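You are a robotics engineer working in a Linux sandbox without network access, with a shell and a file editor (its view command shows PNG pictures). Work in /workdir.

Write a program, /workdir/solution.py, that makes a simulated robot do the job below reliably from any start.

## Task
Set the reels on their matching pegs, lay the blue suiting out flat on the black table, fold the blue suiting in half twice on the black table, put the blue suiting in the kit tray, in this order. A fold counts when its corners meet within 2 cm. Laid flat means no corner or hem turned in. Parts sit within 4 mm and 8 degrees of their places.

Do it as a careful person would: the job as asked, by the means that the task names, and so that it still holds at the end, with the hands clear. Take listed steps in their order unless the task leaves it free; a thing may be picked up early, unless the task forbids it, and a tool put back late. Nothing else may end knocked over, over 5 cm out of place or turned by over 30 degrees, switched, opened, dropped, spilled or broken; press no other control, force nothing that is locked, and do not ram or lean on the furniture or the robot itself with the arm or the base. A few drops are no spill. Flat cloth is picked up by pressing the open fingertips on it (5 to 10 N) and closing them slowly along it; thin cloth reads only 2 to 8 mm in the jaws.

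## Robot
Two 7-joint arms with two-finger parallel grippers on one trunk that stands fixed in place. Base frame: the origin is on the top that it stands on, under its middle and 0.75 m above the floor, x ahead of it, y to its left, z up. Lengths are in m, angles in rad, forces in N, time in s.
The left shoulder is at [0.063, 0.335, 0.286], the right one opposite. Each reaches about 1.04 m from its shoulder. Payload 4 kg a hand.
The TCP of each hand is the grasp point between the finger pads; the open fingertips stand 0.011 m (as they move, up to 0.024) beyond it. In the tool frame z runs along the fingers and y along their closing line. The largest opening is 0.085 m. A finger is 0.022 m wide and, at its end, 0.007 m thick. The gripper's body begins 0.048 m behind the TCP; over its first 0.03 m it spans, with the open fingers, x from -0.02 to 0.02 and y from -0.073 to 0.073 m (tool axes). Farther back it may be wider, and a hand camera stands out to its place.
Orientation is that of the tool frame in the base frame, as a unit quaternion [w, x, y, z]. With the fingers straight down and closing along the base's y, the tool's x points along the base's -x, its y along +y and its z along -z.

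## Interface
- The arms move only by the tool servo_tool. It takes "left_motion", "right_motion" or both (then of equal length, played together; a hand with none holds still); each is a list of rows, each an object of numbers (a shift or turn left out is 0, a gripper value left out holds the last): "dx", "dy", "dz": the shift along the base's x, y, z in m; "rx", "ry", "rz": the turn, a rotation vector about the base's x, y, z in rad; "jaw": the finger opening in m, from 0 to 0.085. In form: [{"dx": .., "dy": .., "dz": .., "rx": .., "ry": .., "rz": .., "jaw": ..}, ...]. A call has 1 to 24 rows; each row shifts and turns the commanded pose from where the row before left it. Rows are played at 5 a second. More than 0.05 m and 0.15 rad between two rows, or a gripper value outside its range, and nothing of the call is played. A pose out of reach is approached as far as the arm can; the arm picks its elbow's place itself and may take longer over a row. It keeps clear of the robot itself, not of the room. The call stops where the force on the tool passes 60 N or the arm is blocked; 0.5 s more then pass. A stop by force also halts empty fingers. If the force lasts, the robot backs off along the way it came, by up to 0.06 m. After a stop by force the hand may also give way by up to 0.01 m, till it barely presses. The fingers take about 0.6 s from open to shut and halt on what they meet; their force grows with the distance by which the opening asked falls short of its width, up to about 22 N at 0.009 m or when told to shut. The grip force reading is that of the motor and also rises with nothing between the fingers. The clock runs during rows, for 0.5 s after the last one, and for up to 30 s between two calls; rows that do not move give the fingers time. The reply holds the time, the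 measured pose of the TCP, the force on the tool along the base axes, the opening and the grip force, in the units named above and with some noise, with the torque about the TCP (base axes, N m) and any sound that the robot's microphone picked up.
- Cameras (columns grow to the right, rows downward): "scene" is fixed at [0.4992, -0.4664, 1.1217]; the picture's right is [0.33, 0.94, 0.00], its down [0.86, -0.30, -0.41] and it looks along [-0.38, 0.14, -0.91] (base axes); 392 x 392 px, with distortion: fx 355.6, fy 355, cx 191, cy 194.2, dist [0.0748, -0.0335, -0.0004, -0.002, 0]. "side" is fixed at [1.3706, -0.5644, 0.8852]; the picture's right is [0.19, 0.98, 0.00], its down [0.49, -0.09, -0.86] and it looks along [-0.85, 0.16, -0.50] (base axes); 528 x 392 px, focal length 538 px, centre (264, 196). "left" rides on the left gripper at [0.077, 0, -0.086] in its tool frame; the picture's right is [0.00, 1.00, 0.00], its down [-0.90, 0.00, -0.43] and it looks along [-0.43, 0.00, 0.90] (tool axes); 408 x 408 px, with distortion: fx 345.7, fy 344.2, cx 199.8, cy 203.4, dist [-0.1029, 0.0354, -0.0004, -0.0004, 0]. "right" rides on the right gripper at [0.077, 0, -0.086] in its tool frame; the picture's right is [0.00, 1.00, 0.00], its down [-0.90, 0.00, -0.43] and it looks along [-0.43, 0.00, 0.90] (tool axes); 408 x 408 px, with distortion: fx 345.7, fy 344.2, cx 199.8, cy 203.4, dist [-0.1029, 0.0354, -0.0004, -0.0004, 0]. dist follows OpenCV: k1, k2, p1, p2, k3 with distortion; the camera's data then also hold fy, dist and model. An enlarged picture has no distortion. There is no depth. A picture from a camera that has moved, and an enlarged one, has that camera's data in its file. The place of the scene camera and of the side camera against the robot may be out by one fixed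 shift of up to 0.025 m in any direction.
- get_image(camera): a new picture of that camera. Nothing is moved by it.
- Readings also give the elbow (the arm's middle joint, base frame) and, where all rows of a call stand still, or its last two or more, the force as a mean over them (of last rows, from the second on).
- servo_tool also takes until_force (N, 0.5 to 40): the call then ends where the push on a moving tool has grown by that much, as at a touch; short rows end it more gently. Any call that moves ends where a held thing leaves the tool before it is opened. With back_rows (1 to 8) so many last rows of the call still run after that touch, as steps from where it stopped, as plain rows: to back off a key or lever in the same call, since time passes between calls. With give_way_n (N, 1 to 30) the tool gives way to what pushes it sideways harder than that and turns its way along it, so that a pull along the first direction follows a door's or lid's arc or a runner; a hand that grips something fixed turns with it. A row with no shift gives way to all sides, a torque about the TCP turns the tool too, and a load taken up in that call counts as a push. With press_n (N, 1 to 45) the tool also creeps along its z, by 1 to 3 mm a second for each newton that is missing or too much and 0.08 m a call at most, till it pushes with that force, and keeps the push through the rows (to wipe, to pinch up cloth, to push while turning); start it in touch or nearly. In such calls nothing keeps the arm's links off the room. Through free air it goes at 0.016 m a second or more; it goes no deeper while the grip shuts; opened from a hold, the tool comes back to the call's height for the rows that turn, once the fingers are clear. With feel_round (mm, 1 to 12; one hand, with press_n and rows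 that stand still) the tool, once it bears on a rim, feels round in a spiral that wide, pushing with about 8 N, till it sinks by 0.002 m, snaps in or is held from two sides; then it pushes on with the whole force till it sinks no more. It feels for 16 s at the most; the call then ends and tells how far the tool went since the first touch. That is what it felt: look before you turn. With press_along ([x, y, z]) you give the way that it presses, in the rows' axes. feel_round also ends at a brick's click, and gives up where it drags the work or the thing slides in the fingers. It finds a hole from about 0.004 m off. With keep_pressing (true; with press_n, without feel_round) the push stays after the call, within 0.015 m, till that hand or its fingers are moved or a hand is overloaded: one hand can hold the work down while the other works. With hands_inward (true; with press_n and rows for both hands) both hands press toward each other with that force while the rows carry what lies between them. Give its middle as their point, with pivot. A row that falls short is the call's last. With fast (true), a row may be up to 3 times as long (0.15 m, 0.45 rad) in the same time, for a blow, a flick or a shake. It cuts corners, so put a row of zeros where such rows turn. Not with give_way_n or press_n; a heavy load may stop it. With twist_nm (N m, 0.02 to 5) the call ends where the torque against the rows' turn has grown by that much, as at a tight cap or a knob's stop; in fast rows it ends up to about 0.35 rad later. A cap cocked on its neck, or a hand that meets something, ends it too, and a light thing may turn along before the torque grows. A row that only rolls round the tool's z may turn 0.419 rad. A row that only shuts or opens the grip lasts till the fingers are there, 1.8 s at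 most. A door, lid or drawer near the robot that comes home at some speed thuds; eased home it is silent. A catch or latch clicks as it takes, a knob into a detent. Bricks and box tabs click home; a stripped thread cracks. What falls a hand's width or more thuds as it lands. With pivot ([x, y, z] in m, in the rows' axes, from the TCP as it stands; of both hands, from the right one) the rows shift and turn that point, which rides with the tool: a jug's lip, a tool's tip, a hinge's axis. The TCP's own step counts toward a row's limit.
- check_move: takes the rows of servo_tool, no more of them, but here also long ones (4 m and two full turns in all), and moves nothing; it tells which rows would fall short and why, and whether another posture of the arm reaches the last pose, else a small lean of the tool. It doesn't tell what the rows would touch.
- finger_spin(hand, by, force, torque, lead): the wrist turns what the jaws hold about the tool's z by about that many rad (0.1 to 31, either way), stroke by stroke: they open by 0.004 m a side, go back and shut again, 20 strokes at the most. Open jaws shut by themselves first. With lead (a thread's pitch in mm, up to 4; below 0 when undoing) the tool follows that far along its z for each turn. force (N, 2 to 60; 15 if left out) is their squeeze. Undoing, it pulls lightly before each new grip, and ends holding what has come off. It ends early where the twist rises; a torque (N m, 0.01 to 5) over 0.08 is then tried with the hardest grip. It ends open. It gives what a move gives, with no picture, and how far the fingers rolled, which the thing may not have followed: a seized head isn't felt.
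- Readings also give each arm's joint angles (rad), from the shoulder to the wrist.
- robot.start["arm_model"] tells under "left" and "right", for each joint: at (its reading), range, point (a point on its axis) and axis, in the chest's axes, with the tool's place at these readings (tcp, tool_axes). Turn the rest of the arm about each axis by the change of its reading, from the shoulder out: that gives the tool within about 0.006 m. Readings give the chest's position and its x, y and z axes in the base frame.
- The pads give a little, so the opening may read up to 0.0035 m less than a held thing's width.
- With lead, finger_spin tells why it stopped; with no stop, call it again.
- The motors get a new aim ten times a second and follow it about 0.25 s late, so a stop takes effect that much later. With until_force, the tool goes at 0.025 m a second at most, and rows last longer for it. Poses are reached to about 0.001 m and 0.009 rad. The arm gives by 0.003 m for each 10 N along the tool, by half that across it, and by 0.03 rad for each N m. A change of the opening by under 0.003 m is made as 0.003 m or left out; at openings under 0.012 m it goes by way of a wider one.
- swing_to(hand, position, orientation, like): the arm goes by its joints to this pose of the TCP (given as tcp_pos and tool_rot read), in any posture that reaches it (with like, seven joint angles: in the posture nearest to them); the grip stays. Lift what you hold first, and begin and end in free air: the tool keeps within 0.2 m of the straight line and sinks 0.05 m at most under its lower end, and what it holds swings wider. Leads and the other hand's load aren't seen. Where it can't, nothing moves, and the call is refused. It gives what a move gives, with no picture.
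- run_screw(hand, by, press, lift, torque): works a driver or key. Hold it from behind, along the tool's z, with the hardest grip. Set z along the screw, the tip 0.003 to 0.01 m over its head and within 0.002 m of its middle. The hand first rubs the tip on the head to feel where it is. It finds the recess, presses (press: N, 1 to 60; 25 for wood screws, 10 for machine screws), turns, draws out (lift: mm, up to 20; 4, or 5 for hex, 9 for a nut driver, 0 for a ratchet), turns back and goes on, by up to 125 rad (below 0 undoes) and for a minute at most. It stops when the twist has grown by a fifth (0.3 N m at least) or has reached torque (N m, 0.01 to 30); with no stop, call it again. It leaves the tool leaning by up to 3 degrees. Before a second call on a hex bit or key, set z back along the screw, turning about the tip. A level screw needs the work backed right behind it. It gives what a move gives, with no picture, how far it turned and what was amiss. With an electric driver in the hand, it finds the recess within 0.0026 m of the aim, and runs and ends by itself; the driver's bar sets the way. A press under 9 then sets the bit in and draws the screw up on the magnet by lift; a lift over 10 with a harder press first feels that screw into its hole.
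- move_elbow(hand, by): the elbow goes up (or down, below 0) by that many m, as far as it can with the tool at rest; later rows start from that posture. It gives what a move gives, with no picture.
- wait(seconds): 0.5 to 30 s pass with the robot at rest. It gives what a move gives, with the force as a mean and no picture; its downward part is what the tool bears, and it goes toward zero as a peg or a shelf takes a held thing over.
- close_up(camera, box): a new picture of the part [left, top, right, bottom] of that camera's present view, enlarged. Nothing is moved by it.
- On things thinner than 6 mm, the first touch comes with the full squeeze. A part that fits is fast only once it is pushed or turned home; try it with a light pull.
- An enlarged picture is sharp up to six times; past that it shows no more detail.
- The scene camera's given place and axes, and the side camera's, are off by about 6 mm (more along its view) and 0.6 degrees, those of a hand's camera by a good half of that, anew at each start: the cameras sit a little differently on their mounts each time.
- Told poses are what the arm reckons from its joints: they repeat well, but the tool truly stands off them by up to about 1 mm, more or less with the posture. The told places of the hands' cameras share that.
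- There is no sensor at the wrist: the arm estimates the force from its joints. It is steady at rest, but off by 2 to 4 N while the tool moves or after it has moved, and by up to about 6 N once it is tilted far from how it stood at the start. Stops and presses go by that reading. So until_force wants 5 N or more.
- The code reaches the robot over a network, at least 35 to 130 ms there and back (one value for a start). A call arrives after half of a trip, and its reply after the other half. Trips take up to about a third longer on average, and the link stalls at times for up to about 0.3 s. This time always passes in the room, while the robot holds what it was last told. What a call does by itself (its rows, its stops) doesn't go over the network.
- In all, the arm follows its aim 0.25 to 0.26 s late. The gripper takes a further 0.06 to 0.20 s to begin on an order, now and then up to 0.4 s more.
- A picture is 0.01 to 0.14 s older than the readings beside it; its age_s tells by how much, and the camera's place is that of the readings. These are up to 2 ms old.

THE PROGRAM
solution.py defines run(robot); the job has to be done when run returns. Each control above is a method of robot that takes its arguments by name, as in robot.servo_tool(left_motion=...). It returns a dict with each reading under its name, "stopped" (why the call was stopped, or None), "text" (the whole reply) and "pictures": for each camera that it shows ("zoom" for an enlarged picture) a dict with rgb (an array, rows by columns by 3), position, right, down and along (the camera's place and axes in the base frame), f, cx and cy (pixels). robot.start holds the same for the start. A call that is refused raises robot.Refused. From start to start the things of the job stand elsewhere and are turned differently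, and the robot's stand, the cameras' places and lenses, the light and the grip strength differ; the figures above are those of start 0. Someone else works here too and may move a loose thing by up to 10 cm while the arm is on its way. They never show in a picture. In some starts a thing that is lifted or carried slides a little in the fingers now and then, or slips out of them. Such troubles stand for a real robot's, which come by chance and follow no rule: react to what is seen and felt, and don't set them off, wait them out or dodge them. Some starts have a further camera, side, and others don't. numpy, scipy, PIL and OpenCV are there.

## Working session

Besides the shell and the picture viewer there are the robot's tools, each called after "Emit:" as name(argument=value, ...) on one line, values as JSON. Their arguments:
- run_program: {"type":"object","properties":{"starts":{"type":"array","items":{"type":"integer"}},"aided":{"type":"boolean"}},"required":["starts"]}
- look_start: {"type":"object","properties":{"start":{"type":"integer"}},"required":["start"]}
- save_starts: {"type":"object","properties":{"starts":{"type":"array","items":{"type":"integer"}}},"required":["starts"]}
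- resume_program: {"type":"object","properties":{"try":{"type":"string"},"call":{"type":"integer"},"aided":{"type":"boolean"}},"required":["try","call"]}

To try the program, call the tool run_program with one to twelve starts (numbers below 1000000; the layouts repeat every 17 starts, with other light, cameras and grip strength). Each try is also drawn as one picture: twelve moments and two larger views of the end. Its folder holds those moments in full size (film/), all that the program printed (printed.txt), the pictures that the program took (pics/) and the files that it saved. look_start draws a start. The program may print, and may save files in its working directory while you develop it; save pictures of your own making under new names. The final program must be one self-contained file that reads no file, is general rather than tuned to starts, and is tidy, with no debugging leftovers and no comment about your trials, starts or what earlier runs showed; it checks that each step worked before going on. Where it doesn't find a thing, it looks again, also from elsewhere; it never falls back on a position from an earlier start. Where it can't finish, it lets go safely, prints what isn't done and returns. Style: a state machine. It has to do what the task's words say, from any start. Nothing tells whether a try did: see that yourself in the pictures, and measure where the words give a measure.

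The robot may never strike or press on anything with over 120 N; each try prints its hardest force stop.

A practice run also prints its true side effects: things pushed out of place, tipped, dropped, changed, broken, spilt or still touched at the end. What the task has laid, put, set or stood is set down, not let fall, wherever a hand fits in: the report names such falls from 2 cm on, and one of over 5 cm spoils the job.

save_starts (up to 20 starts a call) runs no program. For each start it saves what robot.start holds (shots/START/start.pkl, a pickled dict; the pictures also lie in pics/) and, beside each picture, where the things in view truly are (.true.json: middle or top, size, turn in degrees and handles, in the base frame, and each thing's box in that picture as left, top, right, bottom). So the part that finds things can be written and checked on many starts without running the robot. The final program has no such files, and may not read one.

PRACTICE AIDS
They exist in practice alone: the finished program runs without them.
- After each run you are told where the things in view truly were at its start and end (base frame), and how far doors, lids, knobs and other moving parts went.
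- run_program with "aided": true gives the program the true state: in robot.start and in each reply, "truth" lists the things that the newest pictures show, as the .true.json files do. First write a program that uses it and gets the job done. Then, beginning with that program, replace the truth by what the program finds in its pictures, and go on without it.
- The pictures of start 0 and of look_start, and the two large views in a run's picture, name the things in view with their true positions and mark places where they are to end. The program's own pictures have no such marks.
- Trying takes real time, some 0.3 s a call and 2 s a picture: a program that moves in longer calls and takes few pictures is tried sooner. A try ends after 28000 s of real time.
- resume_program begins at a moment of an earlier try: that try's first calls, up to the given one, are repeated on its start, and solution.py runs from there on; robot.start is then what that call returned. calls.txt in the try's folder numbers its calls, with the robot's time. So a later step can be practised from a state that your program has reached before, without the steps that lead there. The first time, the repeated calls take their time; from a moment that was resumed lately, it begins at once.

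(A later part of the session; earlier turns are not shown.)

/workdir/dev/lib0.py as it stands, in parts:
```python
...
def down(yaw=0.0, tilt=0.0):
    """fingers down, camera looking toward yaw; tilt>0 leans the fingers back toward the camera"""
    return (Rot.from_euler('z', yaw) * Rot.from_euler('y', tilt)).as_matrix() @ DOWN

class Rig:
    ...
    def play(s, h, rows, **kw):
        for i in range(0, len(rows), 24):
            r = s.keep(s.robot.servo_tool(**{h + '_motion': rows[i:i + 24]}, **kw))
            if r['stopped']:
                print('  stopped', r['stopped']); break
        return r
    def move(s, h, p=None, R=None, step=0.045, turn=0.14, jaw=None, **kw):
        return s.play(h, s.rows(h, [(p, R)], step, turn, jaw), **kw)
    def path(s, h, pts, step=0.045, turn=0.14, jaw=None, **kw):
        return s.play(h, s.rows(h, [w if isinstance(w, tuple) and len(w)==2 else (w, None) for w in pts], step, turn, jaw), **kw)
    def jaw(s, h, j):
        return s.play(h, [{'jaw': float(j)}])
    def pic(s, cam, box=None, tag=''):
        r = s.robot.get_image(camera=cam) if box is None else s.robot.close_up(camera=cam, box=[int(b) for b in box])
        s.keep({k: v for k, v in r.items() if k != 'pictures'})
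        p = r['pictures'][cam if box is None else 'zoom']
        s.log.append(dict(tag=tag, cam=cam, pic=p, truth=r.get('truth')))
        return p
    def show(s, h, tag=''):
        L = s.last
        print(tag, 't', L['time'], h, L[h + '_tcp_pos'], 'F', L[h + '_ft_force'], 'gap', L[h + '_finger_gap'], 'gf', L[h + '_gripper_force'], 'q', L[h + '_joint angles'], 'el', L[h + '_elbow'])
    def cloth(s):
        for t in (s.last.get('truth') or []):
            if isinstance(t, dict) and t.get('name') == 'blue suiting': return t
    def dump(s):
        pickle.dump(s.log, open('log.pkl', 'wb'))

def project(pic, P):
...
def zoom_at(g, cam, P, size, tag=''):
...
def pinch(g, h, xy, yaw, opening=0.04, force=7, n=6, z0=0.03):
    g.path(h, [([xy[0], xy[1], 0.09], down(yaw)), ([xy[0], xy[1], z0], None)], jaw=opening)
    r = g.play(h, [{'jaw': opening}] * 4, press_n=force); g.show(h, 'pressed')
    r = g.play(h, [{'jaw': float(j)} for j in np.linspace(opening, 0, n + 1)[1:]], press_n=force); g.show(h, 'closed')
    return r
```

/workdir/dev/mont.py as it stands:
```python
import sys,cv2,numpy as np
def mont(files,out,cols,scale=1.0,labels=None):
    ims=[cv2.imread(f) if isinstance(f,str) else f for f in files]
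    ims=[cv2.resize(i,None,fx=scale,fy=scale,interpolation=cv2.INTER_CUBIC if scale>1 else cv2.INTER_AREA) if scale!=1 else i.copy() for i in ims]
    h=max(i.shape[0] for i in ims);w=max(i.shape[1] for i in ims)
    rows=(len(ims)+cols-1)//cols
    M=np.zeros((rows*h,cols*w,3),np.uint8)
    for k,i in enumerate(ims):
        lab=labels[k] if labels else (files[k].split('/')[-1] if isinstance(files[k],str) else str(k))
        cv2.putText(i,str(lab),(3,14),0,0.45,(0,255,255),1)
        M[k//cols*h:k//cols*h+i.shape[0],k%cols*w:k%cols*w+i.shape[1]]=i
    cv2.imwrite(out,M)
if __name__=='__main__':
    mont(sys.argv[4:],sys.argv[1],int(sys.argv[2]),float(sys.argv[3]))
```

Emit:
run_program(starts=[0], aided=true)

```text
start 0: the program ran to its end; ended at 27 s after 18 calls; force stops 0; side effects: none; picture: runs/004_start0/film.png
truly, at the start (base frame, m): kit tray middle [0.19, -0.056, 0.02], turned -4.0 degrees; cream thread reel middle [0.235, -0.129, 0.031], turned -4.0 degrees; teal thread reel middle [0.131, -0.114, 0.031], turned -4.0 degrees; orange thread reel middle [0.149, -0.033, 0.031], turned -4.0 degrees; purple thread reel middle [0.246, -0.048, 0.031], turned -4.0 degrees; blue suiting middle [0.043, -0.79, 0.013], its own corners [[-0.052, -0.8, 0.0], [-0.028, -0.708, 0.0], [0.006, -0.696, 0.003], [0.137, -0.892, 0.0]], 33% lying open; black table top [-0.057, -0.129, 0.0], turned 90.0 degrees; kit tray top [0.188, -0.086, 0.005], turned -4.0 degrees
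truly, at the end (base frame, m): kit tray middle [0.19, -0.056, 0.02], turned -4.0 degrees; cream thread reel middle [0.235, -0.129, 0.031], turned -4.0 degrees; teal thread reel middle [0.131, -0.114, 0.031], turned -4.0 degrees; orange thread reel middle [0.149, -0.033, 0.031], turned -4.0 degrees; purple thread reel middle [0.246, -0.048, 0.031], turned -4.0 degrees; blue suiting middle [0.045, -0.791, 0.014], its own corners [[-0.052, -0.8, 0.0], [-0.028, -0.708, 0.0], [0.018, -0.688, 0.001], [0.138, -0.899, 0.0]], 33% lying open; black table top [-0.057, -0.129, 0.0], turned 90.0 degrees; kit tray top [0.188, -0.086, 0.005], turned -4.0 degrees
pressed t 4.6 right [0.1219, -0.8776, 0.0246] F [1.4, 1.2, 8.2] gap 0.03 gf 0.7 q [-1.272, 0.897, 0.333, 1.471, -0.354, 0.831, -2.197] el [0.1521, -0.647, 0.5468]
closed t 7.7 right [0.1224, -0.878, 0.0251] F [2.0, 2.3, 6.6] gap 0.0 gf 17.6 q [-1.274, 0.897, 0.333, 1.468, -0.358, 0.836, -2.196] el [0.151, -0.647, 0.547]
pinched ([[-0.052, -0.8, 0.0], [-0.028, -0.708, 0.0], [0.019, -0.687, 0.0], [0.136, -0.901, 0.0]], 0.32, 0.049) real 17
 t 10.0 right [0.1195, -0.7996, 0.2469] F [0.7, 1.4, -0.6] gap 0.0 gf 18.3 q [-1.147, 0.456, 0.457, 1.504, -0.206, 1.229, -2.299] el [0.1322, -0.5029, 0.6622]
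half ([[-0.052, -0.8, 0.0], [-0.028, -0.708, 0.0], [0.018, -0.688, 0.001], [0.138, -0.899, 0.0]], 0.33, 0.049) real 21
 t 12.2 right [0.1205, -0.7196, 0.4592] F [-0.1, 0.5, -0.9] gap 0.0 gf 18.0 q [-1.045, 0.216, 0.518, 1.145, -0.108, 1.805, -2.402] el [0.1009, -0.4139, 0.696]
up ([[-0.052, -0.8, 0.0], [-0.028, -0.708, 0.0], [0.018, -0.688, 0.001], [0.138, -0.899, 0.0]], 0.33, 0.049) real 24
up ([[-0.052, -0.8, 0.0], [-0.028, -0.708, 0.0], [0.018, -0.688, 0.001], [0.138, -0.899, 0.0]], 0.33, 0.049) real 28
 t 23.7 right [0.281, -0.5503, 0.0399] F [-0.2, 0.6, 1.0] gap 0.0 gf 18.4 q [-0.574, 0.541, 0.279, 2.297, -0.417, 0.353, -2.719] el [0.2401, -0.4529, 0.6458]
laid ([[-0.052, -0.8, 0.0], [-0.028, -0.708, 0.0], [0.018, -0.688, 0.001], [0.138, -0.899, 0.0]], 0.33, 0.049) real 41
end ([[-0.052, -0.8, 0.0], [-0.028, -0.708, 0.0], [0.018, -0.688, 0.001], [0.138, -0.899, 0.0]], 0.33, 0.049) real 46
```

```bash
cd /workdir; cat > dev/vr.py <<'E'
import sys,glob,os
sys.path.insert(0,'/workdir/dev')
from mont import mont
run=sorted(glob.glob('/workdir/runs/%s*'%sys.argv[1]))[-1]
fs=[f for f in sorted(glob.glob(run+'/pics/*.png')) if not os.path.basename(f).startswith('000')]
if len(sys.argv)>4: fs=eval('fs[%s]'%sys.argv[4])
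mont(fs,'/workdir/view/a.png',int(sys.argv[2]) if len(sys.argv)>2 else 4,float(sys.argv[3]) if len(sys.argv)>3 else 1)
print(len(fs))
E
python3 dev/vr.py 004 4 1
```

```text
7
```

View /workdir/view/a.png

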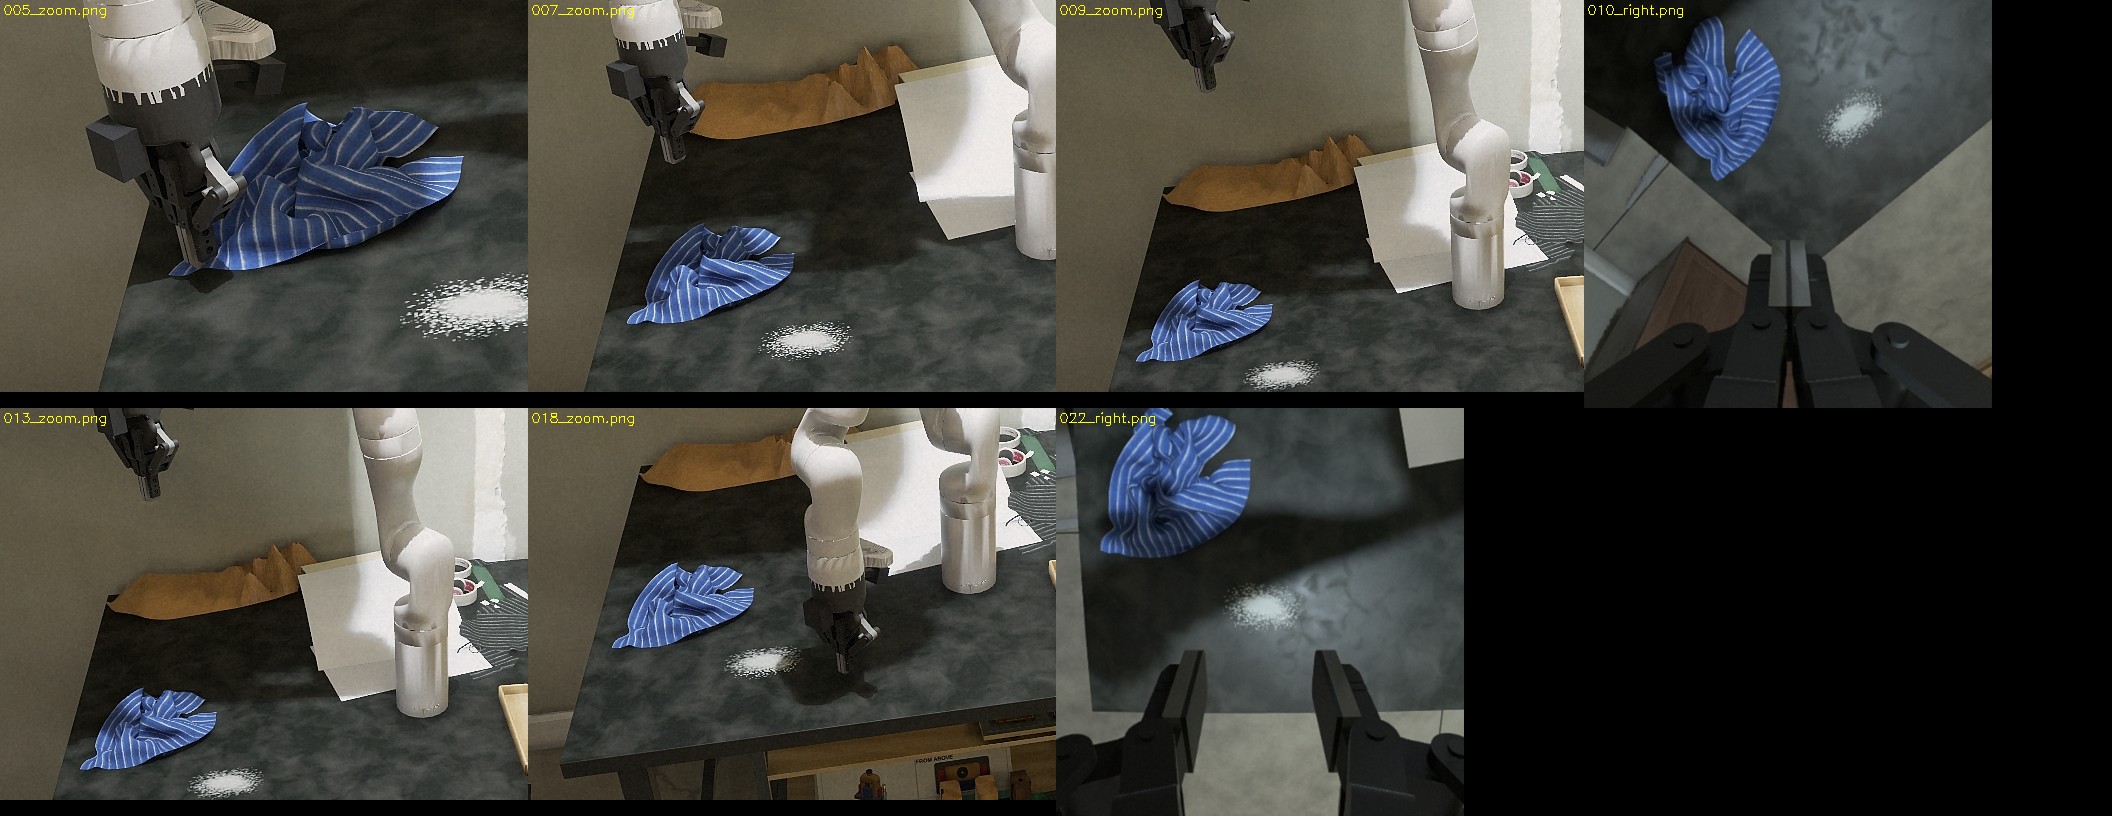

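```bash
cd /workdir; cat > dev/e3.py <<'E'
def run(robot):
    g = Rig(robot); t0=time.time()
    def st(tag): 
        c=g.cloth(); print(tag, c and (c['own_corners'], c['lies_open'], c['top_z']), 'real %.0f'%(time.time()-t0))
    key=int(round(robot.start['right_tcp_pos'][0]*1e4))
    trials={4082:[(0.05,0.035,0,7,10),(0.07,0.045,0,7,10)], 4621:[(0.04,0.03,90,7,10),(0.06,0.04,90,7,10)], 4106:[(0.03,0.03,0,7,12),(0.04,0.03,0,9,12),(0.06,0.04,0,9,12)], 4229:[(0.05,0.01,90,7,10),(0.06,0.02,90,7,10),(0.06,0.03,90,7,10)]}[key]
    for op,inset,rel,force,n in trials:
        c=g.cloth(); C=np.array(c['own_corners'][3][:2]); d=np.array(c['centre'][:2])-C; d/=np.linalg.norm(d)
        yaw=math.atan2(-d[1],-d[0])+math.radians(rel)
        print('TRIAL',op,inset,rel,force,n)
        p=C+d*inset
        pinch(g,'right',p, yaw, op, force, n)
        zoom_at(g,'side',[*p,0.03],0.2); st('pinched')
        g.move('right',[*(p+d*0.03),0.10],step=0.02); g.show('right'); st('lift')
        g.pic('right')
        if g.last['right_finger_gap']>0.0008: break
    else: return
    g.move('right',[0.12,-0.72,0.46],step=0.03); g.show('right')
    g.play('right',[{}]*5)
    zoom_at(g,'side',[0.1,-0.72,0.25],0.6); st('up')
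    g.pic('right')
    g.move('right',[0.0,-0.80,0.44],step=0.03)
    g.path('right',[[0.0,-0.80,0.36],[0.28,-0.55,0.04]],step=0.02); g.show('right')
    zoom_at(g,'side',[0.15,-0.68,0.05],0.6); st('laid')
    g.jaw('right',0.04)
    g.path('right',[([0.28,-0.55,0.12],None),([0.22,-0.68,0.38],down(0,0.3))])
    g.pic('right'); st('end')
    g.dump()
E
cat dev/lib0.py dev/e3.py > solution.py
```

```text
(no output)
```

Emit:
run_program(starts=[0,1,2,3], aided=true)

```text
start 0: the program ran to its end; ended at 28 s after 17 calls; force stops 0; side effects: none; picture: runs/005_start0/film.png
truly, at the start (base frame, m): kit tray middle [0.19, -0.056, 0.02], turned -4.0 degrees; cream thread reel middle [0.235, -0.129, 0.031], turned -4.0 degrees; teal thread reel middle [0.131, -0.114, 0.031], turned -4.0 degrees; orange thread reel middle [0.149, -0.033, 0.031], turned -4.0 degrees; purple thread reel middle [0.246, -0.048, 0.031], turned -4.0 degrees; blue suiting middle [0.043, -0.79, 0.013], its own corners [[-0.052, -0.8, 0.0], [-0.028, -0.708, 0.0], [0.006, -0.696, 0.003], [0.137, -0.892, 0.0]], 33% lying open; black table top [-0.057, -0.129, 0.0], turned 90.0 degrees; kit tray top [0.188, -0.086, 0.005], turned -4.0 degrees
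truly, at the end (base frame, m): kit tray middle [0.19, -0.056, 0.02], turned -4.0 degrees; cream thread reel middle [0.235, -0.129, 0.031], turned -4.0 degrees; teal thread reel middle [0.131, -0.114, 0.031], turned -4.0 degrees; orange thread reel middle [0.149, -0.033, 0.031], turned -4.0 degrees; purple thread reel middle [0.246, -0.048, 0.031], turned -4.0 degrees; blue suiting middle [0.159, -0.639, 0.008], its own corners [[0.15, -0.676, 0.004], [0.075, -0.803, 0.0], [0.14, -0.662, 0.0], [0.307, -0.551, 0.022]], 39% lying open; black table top [-0.057, -0.129, 0.0], turned 90.0 degrees; kit tray top [0.188, -0.086, 0.005], turned -4.0 degrees
TRIAL 0.05 0.035 0 7 10
pressed t 4.3 right [0.1126, -0.8663, 0.0236] F [2.1, -0.5, 1.2] gap 0.0504 gf 0.0 q [-1.272, 0.88, 0.349, 1.52, -0.372, 0.805, -2.203] el [0.1501, -0.643, 0.5518]
closed t 8.5 right [0.1129, -0.8677, 0.0253] F [1.7, 2.9, 8.3] gap 0.0016 gf 21.9 q [-1.274, 0.88, 0.351, 1.515, -0.377, 0.812, -2.199] el [0.1501, -0.643, 0.5518]
pinched ([[-0.052, -0.8, 0.0], [-0.028, -0.708, 0.0], [0.024, -0.685, 0.0], [0.13, -0.904, 0.0]], 0.31, 0.048) real 26
 t 10.1 right [0.0926, -0.8425, 0.0947] F [1.0, 0.5, 0.0] gap 0.0016 gf 22.3 q [-1.267, 0.726, 0.403, 1.574, -0.337, 0.911, -2.182] el [0.1392, -0.5999, 0.5992]
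lift ([[-0.052, -0.8, 0.0], [-0.028, -0.708, 0.0], [0.02, -0.687, 0.0], [0.104, -0.873, 0.052]], 0.27, 0.083) real 32
 t 13.3 right [0.1205, -0.7206, 0.4607] F [1.7, 0.4, -0.4] gap 0.0016 gf 21.8 q [-1.052, 0.22, 0.517, 1.134, -0.113, 1.813, -2.435] el [0.1019, -0.4158, 0.6961]
up ([[0.151, -0.694, 0.216], [0.068, -0.77, 0.107], [0.161, -0.69, 0.191], [0.132, -0.751, 0.418]], 0.14, 0.448) real 53
 t 23.9 right [0.2802, -0.5502, 0.0399] F [1.2, 0.0, 0.7] gap 0.0016 gf 21.3 q [-0.557, 0.541, 0.311, 2.302, -0.473, 0.354, -2.695] el [0.2429, -0.45, 0.645]
laid ([[0.151, -0.675, 0.004], [0.075, -0.803, 0.0], [0.14, -0.662, 0.0], [0.297, -0.579, 0.0]], 0.39, 0.033) real 93
end ([[0.15, -0.676, 0.004], [0.075, -0.803, 0.0], [0.14, -0.662, 0.0], [0.307, -0.551, 0.022]], 0.39, 0.031) real 106

start 1: the program ran to its end; ended at 32 s after 17 calls; force stops 0; side effects: none; picture: runs/005_start1/film.png
truly, at the start (base frame, m): kit tray middle [0.199, -0.074, 0.02], turned 3.0 degrees; cream thread reel middle [0.252, -0.142, 0.031], turned 3.0 degrees; teal thread reel middle [0.147, -0.139, 0.031], turned 3.0 degrees; orange thread reel middle [0.156, -0.056, 0.031], turned 3.0 degrees; purple thread reel middle [0.254, -0.06, 0.031], turned 3.0 degrees; blue suiting middle [0.022, -0.807, 0.014], its own corners [[-0.07, -0.821, 0.0], [-0.02, -0.708, 0.0], [-0.008, -0.748, 0.003], [0.1, -0.916, 0.0]], 28% lying open; black table top [-0.057, -0.128, 0.0], turned 90.0 degrees; kit tray top [0.2, -0.105, 0.005], turned 3.0 degrees
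truly, at the end (base frame, m): kit tray middle [0.199, -0.074, 0.02], turned 3.0 degrees; cream thread reel middle [0.252, -0.142, 0.031], turned 3.0 degrees; teal thread reel middle [0.147, -0.139, 0.031], turned 3.0 degrees; orange thread reel middle [0.156, -0.056, 0.031], turned 3.0 degrees; purple thread reel middle [0.254, -0.06, 0.031], turned 3.0 degrees; blue suiting middle [0.174, -0.646, 0.007], its own corners [[0.129, -0.747, 0.014], [0.068, -0.72, 0.001], [0.169, -0.601, 0.0], [0.287, -0.563, 0.003]], 44% lying open; black table top [-0.057, -0.128, 0.0], turned 90.0 degrees; kit tray top [0.2, -0.105, 0.005], turned 3.0 degrees
TRIAL 0.04 0.03 90 7 10
pressed t 4.9 right [0.0821, -0.8924, 0.0236] F [-1.0, 2.8, 5.5] gap 0.0408 gf 0.6 q [-1.295, 0.934, 0.436, 1.422, -0.456, 0.885, -0.656] el [0.1469, -0.6589, 0.5341]
closed t 13.1 right [0.0819, -0.8932, 0.0252] F [-1.9, 2.3, 6.8] gap 0.002 gf 18.4 q [-1.297, 0.932, 0.436, 1.417, -0.454, 0.89, -0.653] el [0.146, -0.658, 0.5338]
pinched ([[-0.07, -0.82, 0.0], [-0.02, -0.708, 0.0], [-0.008, -0.748, 0.003], [0.09, -0.904, 0.0]], 0.29, 0.047) real 39
 t 14.7 right [0.0659, -0.8661, 0.0957] F [-0.1, -1.1, -0.4] gap 0.002 gf 19.3 q [-1.288, 0.778, 0.48, 1.485, -0.403, 0.977, -0.642] el [0.1369, -0.617, 0.5829]
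lift ([[-0.07, -0.82, 0.002], [-0.02, -0.708, 0.0], [-0.007, -0.748, 0.004], [0.073, -0.875, 0.059]], 0.25, 0.087) real 45
 t 18.2 right [0.1203, -0.7209, 0.4605] F [-0.7, -1.5, 0.8] gap 0.002 gf 19.0 q [-0.99, 0.225, 0.607, 1.14, -0.133, 1.812, -0.965] el [0.1078, -0.415, 0.6951]
up ([[0.037, -0.797, 0.218], [0.111, -0.683, 0.078], [0.126, -0.665, 0.2], [0.127, -0.73, 0.423]], 0.12, 0.452) real 65
 t 28.7 right [0.2803, -0.5493, 0.0394] F [-0.8, 0.1, -0.6] gap 0.002 gf 18.8 q [-0.56, 0.543, 0.302, 2.302, -0.461, 0.353, -1.262] el [0.2429, -0.4511, 0.6449]
laid ([[0.129, -0.747, 0.014], [0.068, -0.72, 0.001], [0.17, -0.601, 0.0], [0.287, -0.559, 0.005]], 0.44, 0.031) real 105
end ([[0.129, -0.747, 0.014], [0.068, -0.72, 0.001], [0.169, -0.601, 0.0], [0.287, -0.563, 0.003]], 0.44, 0.038) real 115

start 2: the program ran to its end; ended at 40 s after 23 calls; force stops 0; side effects: none; picture: runs/005_start2/film.png
truly, at the start (base frame, m): kit tray middle [0.221, -0.154, 0.02], turned 89.0 degrees; cream thread reel middle [0.292, -0.105, 0.031], turned 89.0 degrees; teal thread reel middle [0.283, -0.21, 0.031], turned 89.0 degrees; orange thread reel middle [0.201, -0.196, 0.031], turned 89.0 degrees; purple thread reel middle [0.21, -0.098, 0.031], turned 89.0 degrees; blue suiting middle [0.09, -0.758, 0.013], its own corners [[0.03, -0.821, 0.004], [0.01, -0.695, 0.014], [0.05, -0.722, 0.02], [0.215, -0.829, 0.0]], 32% lying open; black table top [-0.057, -0.129, 0.0], turned 90.0 degrees; kit tray top [0.252, -0.155, 0.005], turned 89.0 degrees
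truly, at the end (base frame, m): kit tray middle [0.221, -0.154, 0.02], turned 89.0 degrees; cream thread reel middle [0.292, -0.105, 0.031], turned 89.0 degrees; teal thread reel middle [0.283, -0.21, 0.031], turned 89.0 degrees; orange thread reel middle [0.201, -0.196, 0.031], turned 89.0 degrees; purple thread reel middle [0.21, -0.098, 0.031], turned 89.0 degrees; blue suiting middle [0.144, -0.649, 0.009], its own corners [[0.165, -0.737, 0.0], [-0.021, -0.716, 0.002], [0.146, -0.723, 0.0], [0.305, -0.541, 0.007]], 38% lying open; black table top [-0.057, -0.129, 0.0], turned 90.0 degrees; kit tray top [0.252, -0.155, 0.005], turned 89.0 degrees
TRIAL 0.03 0.03 0 7 12
pressed t 4.3 right [0.1885, -0.8156, 0.0247] F [-0.1, 2.1, 8.0] gap 0.0304 gf 1.0 q [-0.955, 0.869, 0.593, 1.67, -0.637, 0.801, -1.822] el [0.2419, -0.5979, 0.555]
closed t 12.9 right [0.1884, -0.8156, 0.0251] F [-3.2, 1.8, 7.5] gap 0.0 gf 30.7 q [-0.953, 0.867, 0.593, 1.672, -0.637, 0.799, -1.817] el [0.242, -0.597, 0.5549]
pinched ([[0.029, -0.821, 0.004], [0.01, -0.695, 0.013], [0.053, -0.702, 0.038], [0.215, -0.839, 0.0]], 0.31, 0.042) real 36
 t 14.5 right [0.1628, -0.7981, 0.0954] F [-2.6, 0.0, -1.8] gap 0.0 gf 30.2 q [-0.932, 0.716, 0.675, 1.714, -0.548, 0.908, -1.822] el [0.2212, -0.5581, 0.6011]
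lift ([[0.03, -0.821, 0.004], [0.01, -0.695, 0.013], [0.051, -0.703, 0.037], [0.221, -0.841, 0.0]], 0.33, 0.042) real 41
TRIAL 0.04 0.03 0 9 12
pressed t 17.1 right [0.1962, -0.8269, 0.0232] F [-1.4, 4.2, 12.1] gap 0.0408 gf 2.5 q [-0.944, 0.899, 0.616, 1.614, -0.654, 0.848, -1.871] el [0.2489, -0.603, 0.5451]
closed t 21.2 right [0.196, -0.827, 0.0252] F [-2.1, 0.5, 9.4] gap 0.0016 gf 37.9 q [-0.939, 0.894, 0.62, 1.621, -0.656, 0.841, -1.873] el [0.25, -0.6009, 0.5459]
pinched ([[0.03, -0.821, 0.003], [0.01, -0.695, 0.013], [0.066, -0.689, 0.04], [0.211, -0.846, 0.002]], 0.32, 0.043) real 62
 t 22.9 right [0.17, -0.8067, 0.0949] F [-1.6, 0.6, -2.9] gap 0.0016 gf 37.5 q [-0.918, 0.742, 0.698, 1.677, -0.571, 0.935, -1.871] el [0.2291, -0.5619, 0.5929]
lift ([[0.03, -0.821, 0.004], [0.01, -0.695, 0.013], [0.066, -0.689, 0.04], [0.185, -0.825, 0.072]], 0.29, 0.081) real 68
 t 26.4 right [0.1203, -0.7197, 0.4597] F [-1.8, 0.3, -2.8] gap 0.0016 gf 37.9 q [-0.778, 0.26, 0.935, 1.152, -0.216, 1.827, -2.065] el [0.1348, -0.4151, 0.6909]
up ([[0.183, -0.752, 0.216], [0.048, -0.698, 0.077], [0.155, -0.742, 0.172], [0.136, -0.739, 0.437]], 0.14, 0.445) real 90
 t 36.7 right [0.2802, -0.5499, 0.0402] F [-1.5, -0.5, -1.7] gap 0.0016 gf 38.7 q [-0.38, 0.576, 0.55, 2.307, -0.738, 0.436, -2.159] el [0.2731, -0.4223, 0.6369]
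laid ([[0.165, -0.737, 0.0], [-0.021, -0.716, 0.002], [0.146, -0.723, 0.0], [0.296, -0.568, 0.018]], 0.38, 0.031) real 133
end ([[0.165, -0.737, 0.0], [-0.021, -0.716, 0.002], [0.146, -0.723, 0.0], [0.305, -0.541, 0.007]], 0.38, 0.028) real 142

start 3: the program ran to its end; ended at 26 s after 17 calls; force stops 0; side effects: none; picture: runs/005_start3/film.png
truly, at the start (base frame, m): kit tray middle [0.226, -0.1, 0.02], turned 172.0 degrees; cream thread reel middle [0.186, -0.024, 0.031], turned 172.0 degrees; teal thread reel middle [0.289, -0.047, 0.031], turned 172.0 degrees; orange thread reel middle [0.264, -0.126, 0.031], turned 172.0 degrees; purple thread reel middle [0.168, -0.104, 0.031], turned 172.0 degrees; blue suiting middle [0.095, -0.826, 0.014], its own corners [[0.005, -0.848, 0.002], [0.021, -0.738, 0.0], [0.055, -0.762, 0.001], [0.211, -0.891, 0.0]], 29% lying open; black table top [-0.057, -0.128, 0.0], turned 90.0 degrees; kit tray top [0.23, -0.07, 0.005], turned 172.0 degrees
truly, at the end (base frame, m): kit tray middle [0.226, -0.1, 0.02], turned 172.0 degrees; cream thread reel middle [0.186, -0.024, 0.031], turned 172.0 degrees; teal thread reel middle [0.289, -0.047, 0.031], turned 172.0 degrees; orange thread reel middle [0.264, -0.126, 0.031], turned 172.0 degrees; purple thread reel middle [0.168, -0.104, 0.031], turned 172.0 degrees; blue suiting middle [0.169, -0.669, 0.008], its own corners [[0.051, -0.648, 0.0], [0.132, -0.827, 0.003], [0.109, -0.67, 0.013], [0.285, -0.544, 0.022]], 41% lying open; black table top [-0.057, -0.128, 0.0], turned 90.0 degrees; kit tray top [0.23, -0.07, 0.005], turned 172.0 degrees
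TRIAL 0.05 0.01 90 7 10
pressed t 4.2 right [0.2023, -0.8869, 0.0216] F [-0.1, -1.3, 4.3] gap 0.0507 gf 1.0 q [-1.304, 0.93, 0.038, 1.354, -0.044, 0.859, -0.726] el [0.1438, -0.657, 0.537]
closed t 7.0 right [0.2023, -0.888, 0.0248] F [-1.7, -0.4, 6.2] gap 0.0017 gf 24.6 q [-1.297, 0.927, 0.045, 1.351, -0.042, 0.866, -0.733] el [0.1461, -0.6551, 0.5381]
pinched ([[0.005, -0.848, 0.002], [0.021, -0.738, 0.0], [0.054, -0.764, 0.001], [0.202, -0.89, 0.003]], 0.32, 0.041) real 19
 t 8.6 right [0.1757, -0.8702, 0.096] F [-0.9, -1.0, -0.9] gap 0.0017 gf 24.8 q [-1.33, 0.777, 0.054, 1.403, -0.042, 0.965, -0.691] el [0.1251, -0.618, 0.5851]
lift ([[0.005, -0.848, 0.002], [0.021, -0.738, 0.0], [0.054, -0.764, 0.001], [0.175, -0.872, 0.074]], 0.28, 0.086) real 24
 t 12.0 right [0.12, -0.7195, 0.4602] F [-0.4, -0.8, 0.2] gap 0.0017 gf 25.2 q [-1.349, 0.211, 0.098, 1.126, -0.017, 1.808, -0.642] el [0.074, -0.4181, 0.697]
up ([[0.099, -0.675, 0.201], [0.134, -0.751, 0.058], [0.094, -0.716, 0.193], [0.119, -0.722, 0.438]], 0.14, 0.45) real 44
 t 22.3 right [0.2804, -0.5499, 0.04] F [0.6, -0.3, 0.7] gap 0.0017 gf 24.8 q [-0.778, 0.534, 0.009, 2.288, -0.003, 0.325, -1.293] el [0.209, -0.4841, 0.6481]
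laid ([[0.051, -0.649, 0.0], [0.132, -0.827, 0.003], [0.109, -0.671, 0.013], [0.28, -0.552, 0.018]], 0.41, 0.03) real 83
end ([[0.051, -0.648, 0.0], [0.132, -0.827, 0.003], [0.109, -0.67, 0.013], [0.285, -0.544, 0.022]], 0.41, 0.028) real 91
```

```bash
cd /workdir; python3 - <<'E'
import sys,glob; sys.path.insert(0,'dev')
from mont import mont
fs=[]
for s in range(4):
    f=[x for x in sorted(glob.glob(f'runs/005_start{s}/pics/*.png')) if '/000_' not in x]
    fs+=[f[i] for i in (-6,-5,-4,-1)]
mont(fs,'view/a.png',4,0.95)
E
```

```text
(no output)
```

View /workdir/view/a.png

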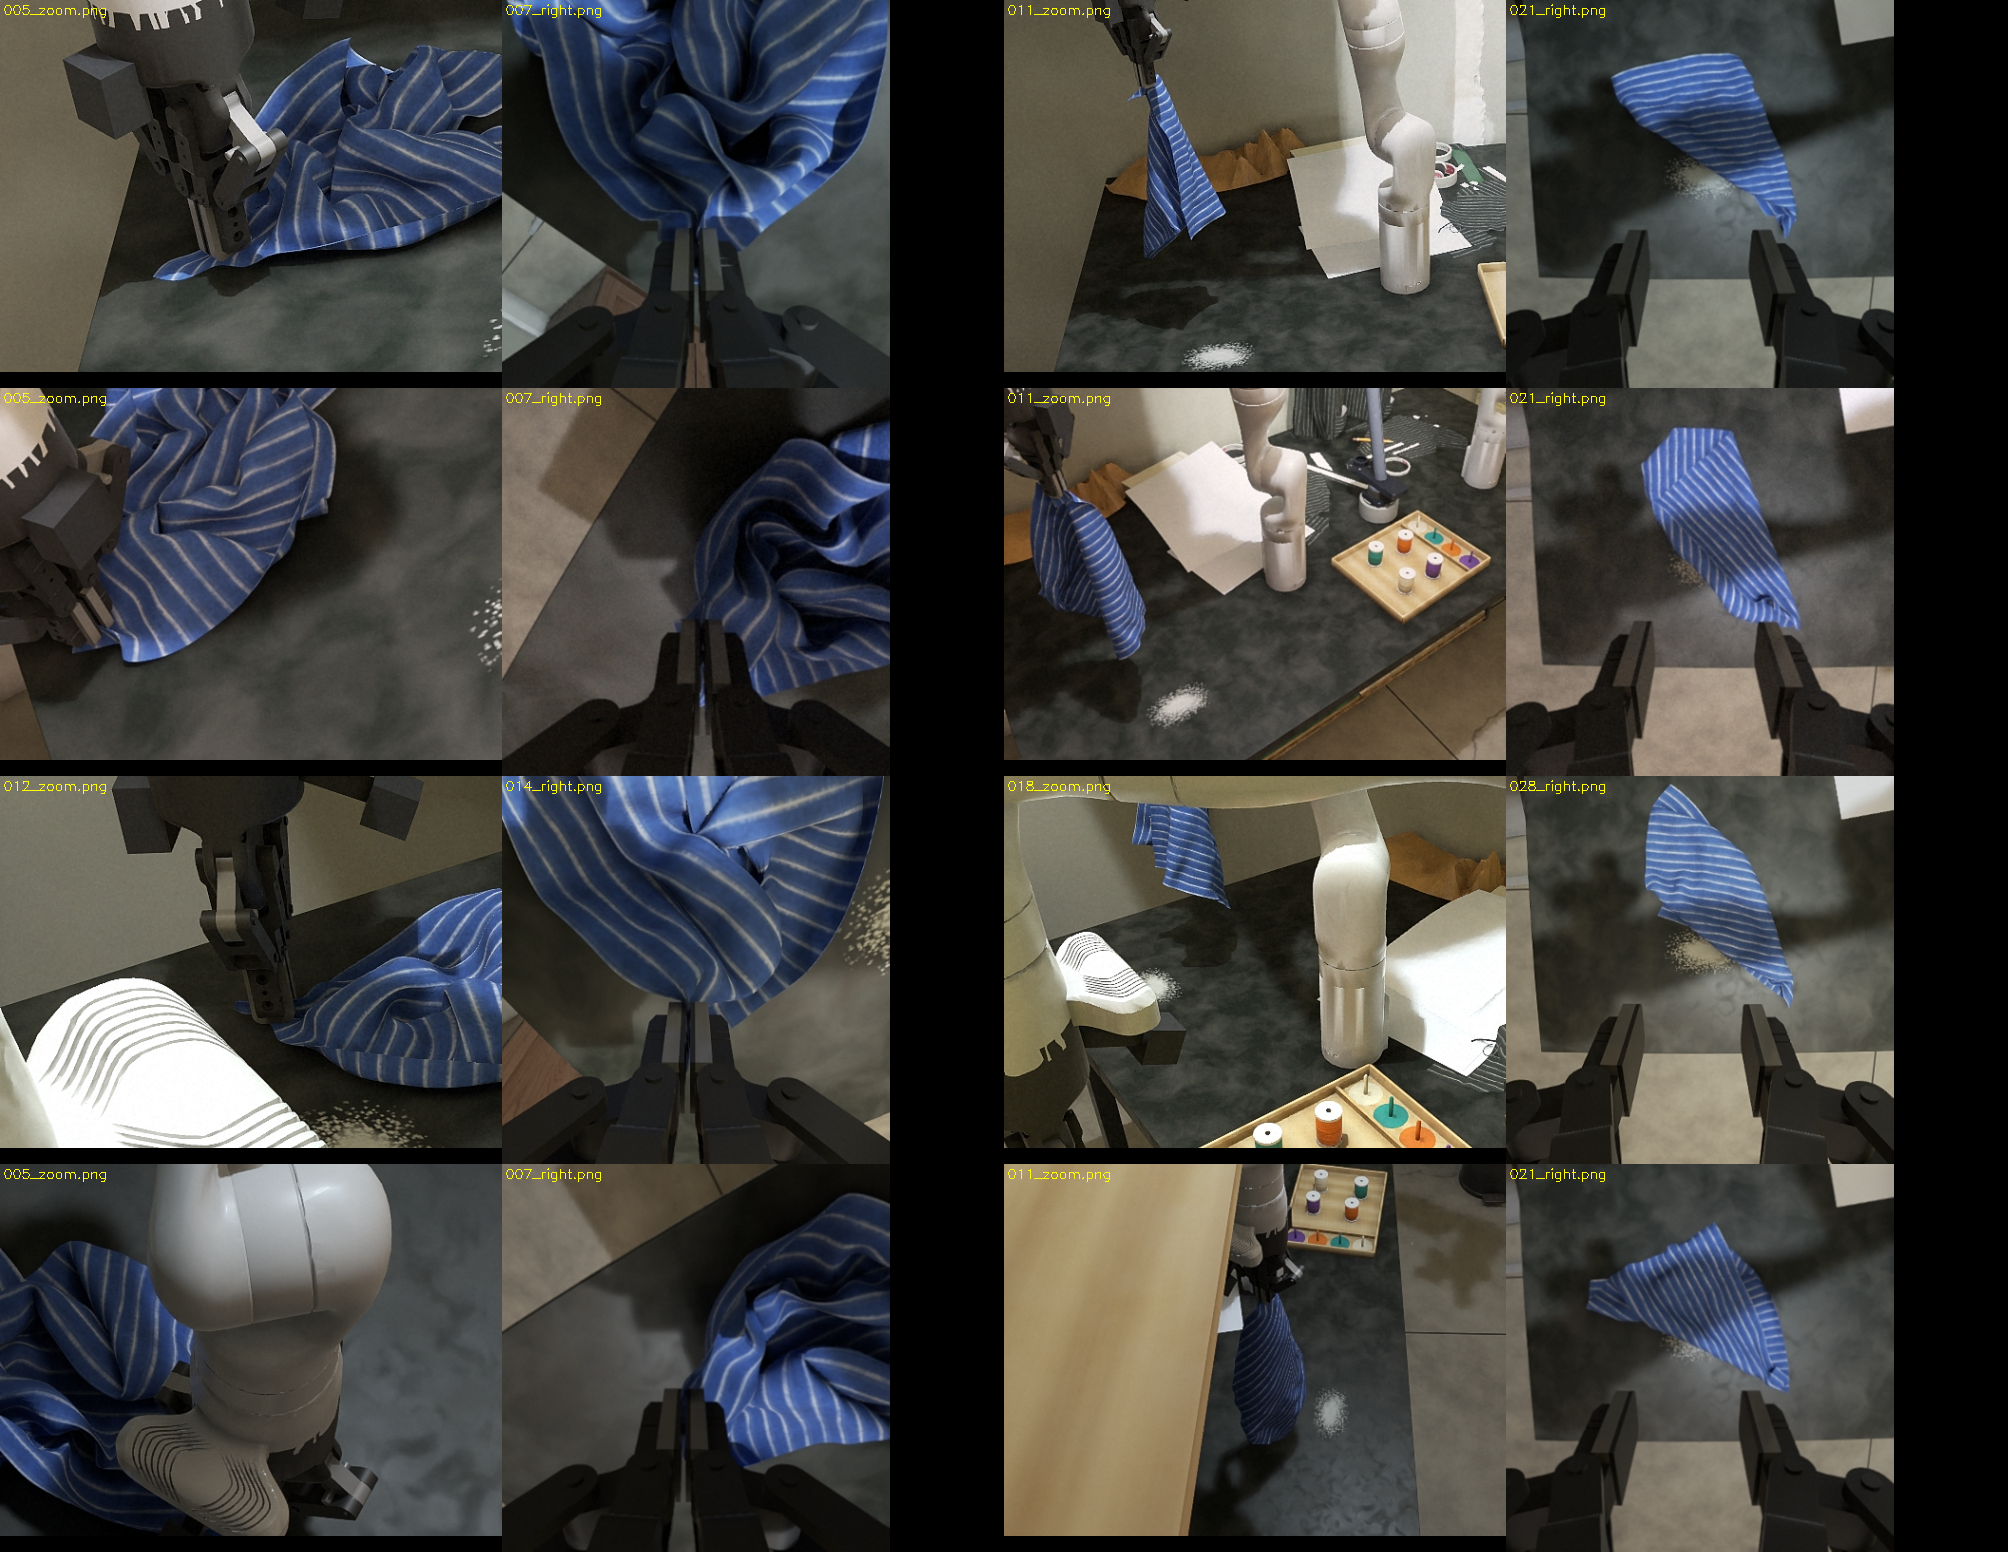

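```bash
cd /workdir; which gcc cc g++ clang tcc; cat >> dev/lib0.py <<'E'

def ortho(pic, x0, x1, y0, y1, res=0.001, z=0.0):
    xs = np.arange(x0, x1, res); ys = np.arange(y0, y1, res)
    X, Y = np.meshgrid(xs, ys, indexing='ij')
    P = np.stack([X, Y, np.full_like(X, z)], -1).reshape(-1, 3)
    uv = project(pic, P).reshape(*X.shape, 2).astype(np.float32)
    return cv2.remap(np.ascontiguousarray(pic['rgb']), uv[..., 0], uv[..., 1], cv2.INTER_LINEAR)
E
python3 - <<'E'
import sys,pickle; sys.path.insert(0,'dev')
from lib0 import *; from mont import mont
S={i:pickle.load(open(f'shots/{i}/start.pkl','rb')) for i in range(17)}
ims=[];lab=[]
for z in (0.7,0.8,0.9,1.0):
  acc=np.zeros((400,400,3),np.uint8)
  cols=[(255,0,0),(0,255,0),(0,0,255),(255,255,0),(255,0,255),(0,255,255)]
  for k,i in enumerate((4,5,7,14,1,10)):
    im=ortho(S[i]['pictures']['scene'],-0.5,0.5,-1.1,-0.1,0.0025,z)
    hsv=cv2.cvtColor(im,cv2.COLOR_RGB2HSV)
    m=((hsv[...,2]>170)&(hsv[...,1]>50)&(hsv[...,0]>12)&(hsv[...,0]<35)).astype(np.uint8)
    c,_=cv2.findContours(m,cv2.RETR_EXTERNAL,cv2.CHAIN_APPROX_NONE)
    cv2.drawContours(acc,[max(c,key=cv2.contourArea)],-1,cols[k],1)
  for t in range(0,400,40): acc[t,::4]=90; acc[::4,t]=90
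  ims.append(acc);lab.append(z)
for i in (4,6,8,2):
    im=ortho(S[i]['pictures']['scene'],-0.5,0.5,-1.1,-0.1,0.0025,0)[...,::-1].copy()
    for t in range(0,400,40): im[t,::4]=200; im[::4,t]=200
    ims.append(im);lab.append(i)
mont(ims,'view/a.png',4,1,lab)
E
```

```text
which: no gcc in (/usr/local/sbin:/usr/local/bin:/usr/sbin:/usr/bin:/sbin:/bin)
which: no cc in (/usr/local/sbin:/usr/local/bin:/usr/sbin:/usr/bin:/sbin:/bin)
which: no g++ in (/usr/local/sbin:/usr/local/bin:/usr/sbin:/usr/bin:/sbin:/bin)
which: no clang in (/usr/local/sbin:/usr/local/bin:/usr/sbin:/usr/bin:/sbin:/bin)
which: no tcc in (/usr/local/sbin:/usr/local/bin:/usr/sbin:/usr/bin:/sbin:/bin)
```

View /workdir/view/a.png

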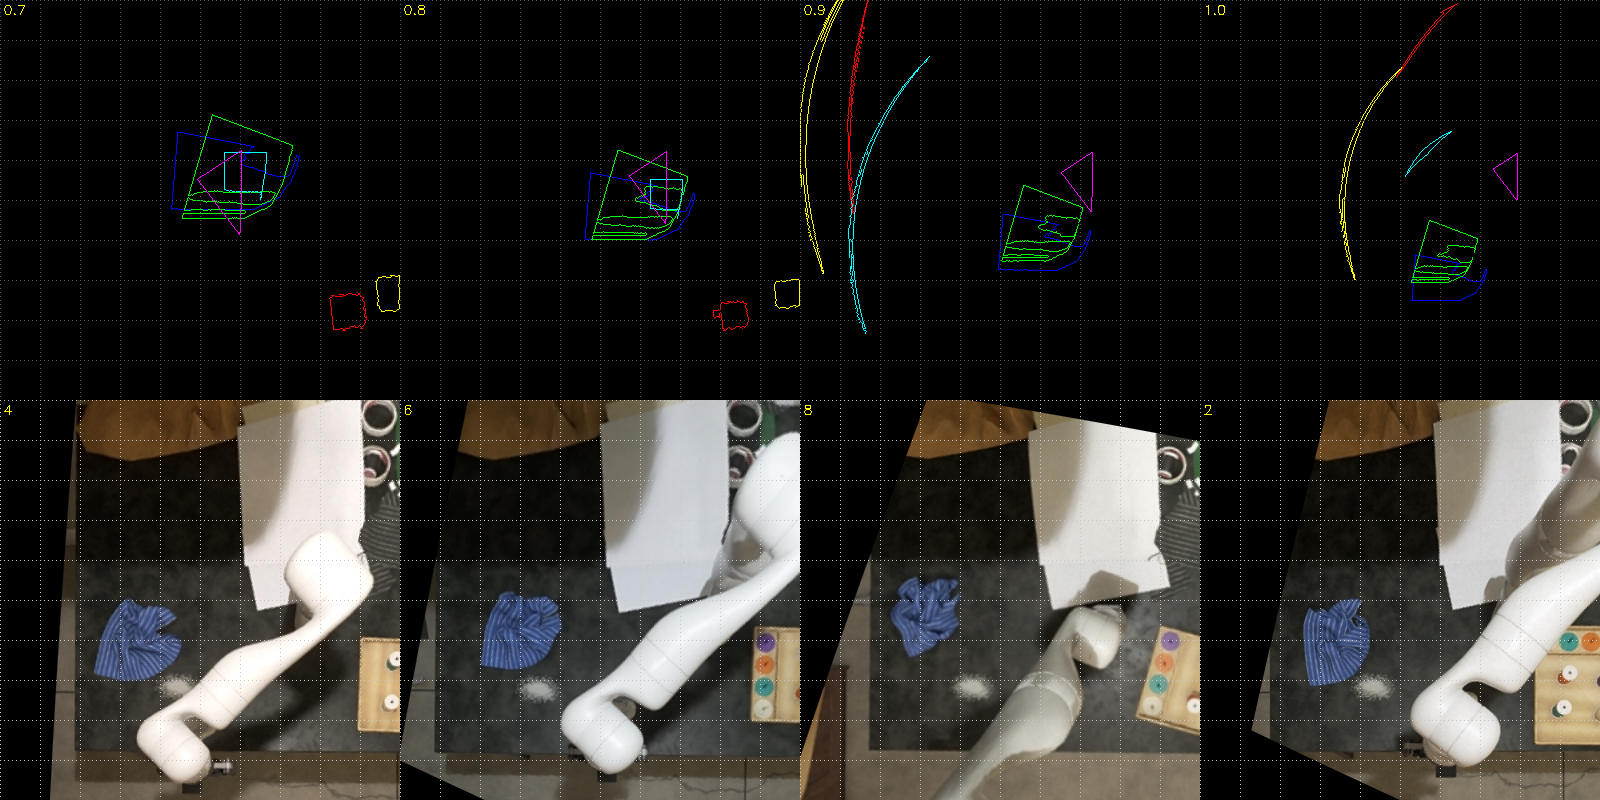

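```bash
cd /workdir; python3 - <<'E'
import sys,pickle; sys.path.insert(0,'dev')
from lib0 import *; from mont import mont
S={i:pickle.load(open(f'shots/{i}/start.pkl','rb')) for i in range(17)}
ims=[];lab=[]
for z in (0.8,0.88):
  for i,c in ((4,'scene'),(5,'scene'),(7,'scene'),(14,'scene'),(1,'scene'),(6,'scene'),(3,'side'),(4,'side')):
    p=dict(S[i]['pictures'][c]); 
    if 'dist' in p: p['dist']=None
    im=ortho(p,-0.3,0.3,-0.9,-0.2,0.002,z)[...,::-1].copy()
    for t in range(0,350,50): im[t:t+1,::4]=(0,0,255); im[::4,t]=(0,0,255)
    ims.append(im);lab.append(f'{i}{c} z{z}')
mont(ims,'view/a.png',4,1,lab)
for i in (3,4): print(S[i]['pictures']['side']['position'])
E
```

```text
[ 0.2124 -1.2514  1.1392]
[ 1.0553 -1.0694  1.4882]
```

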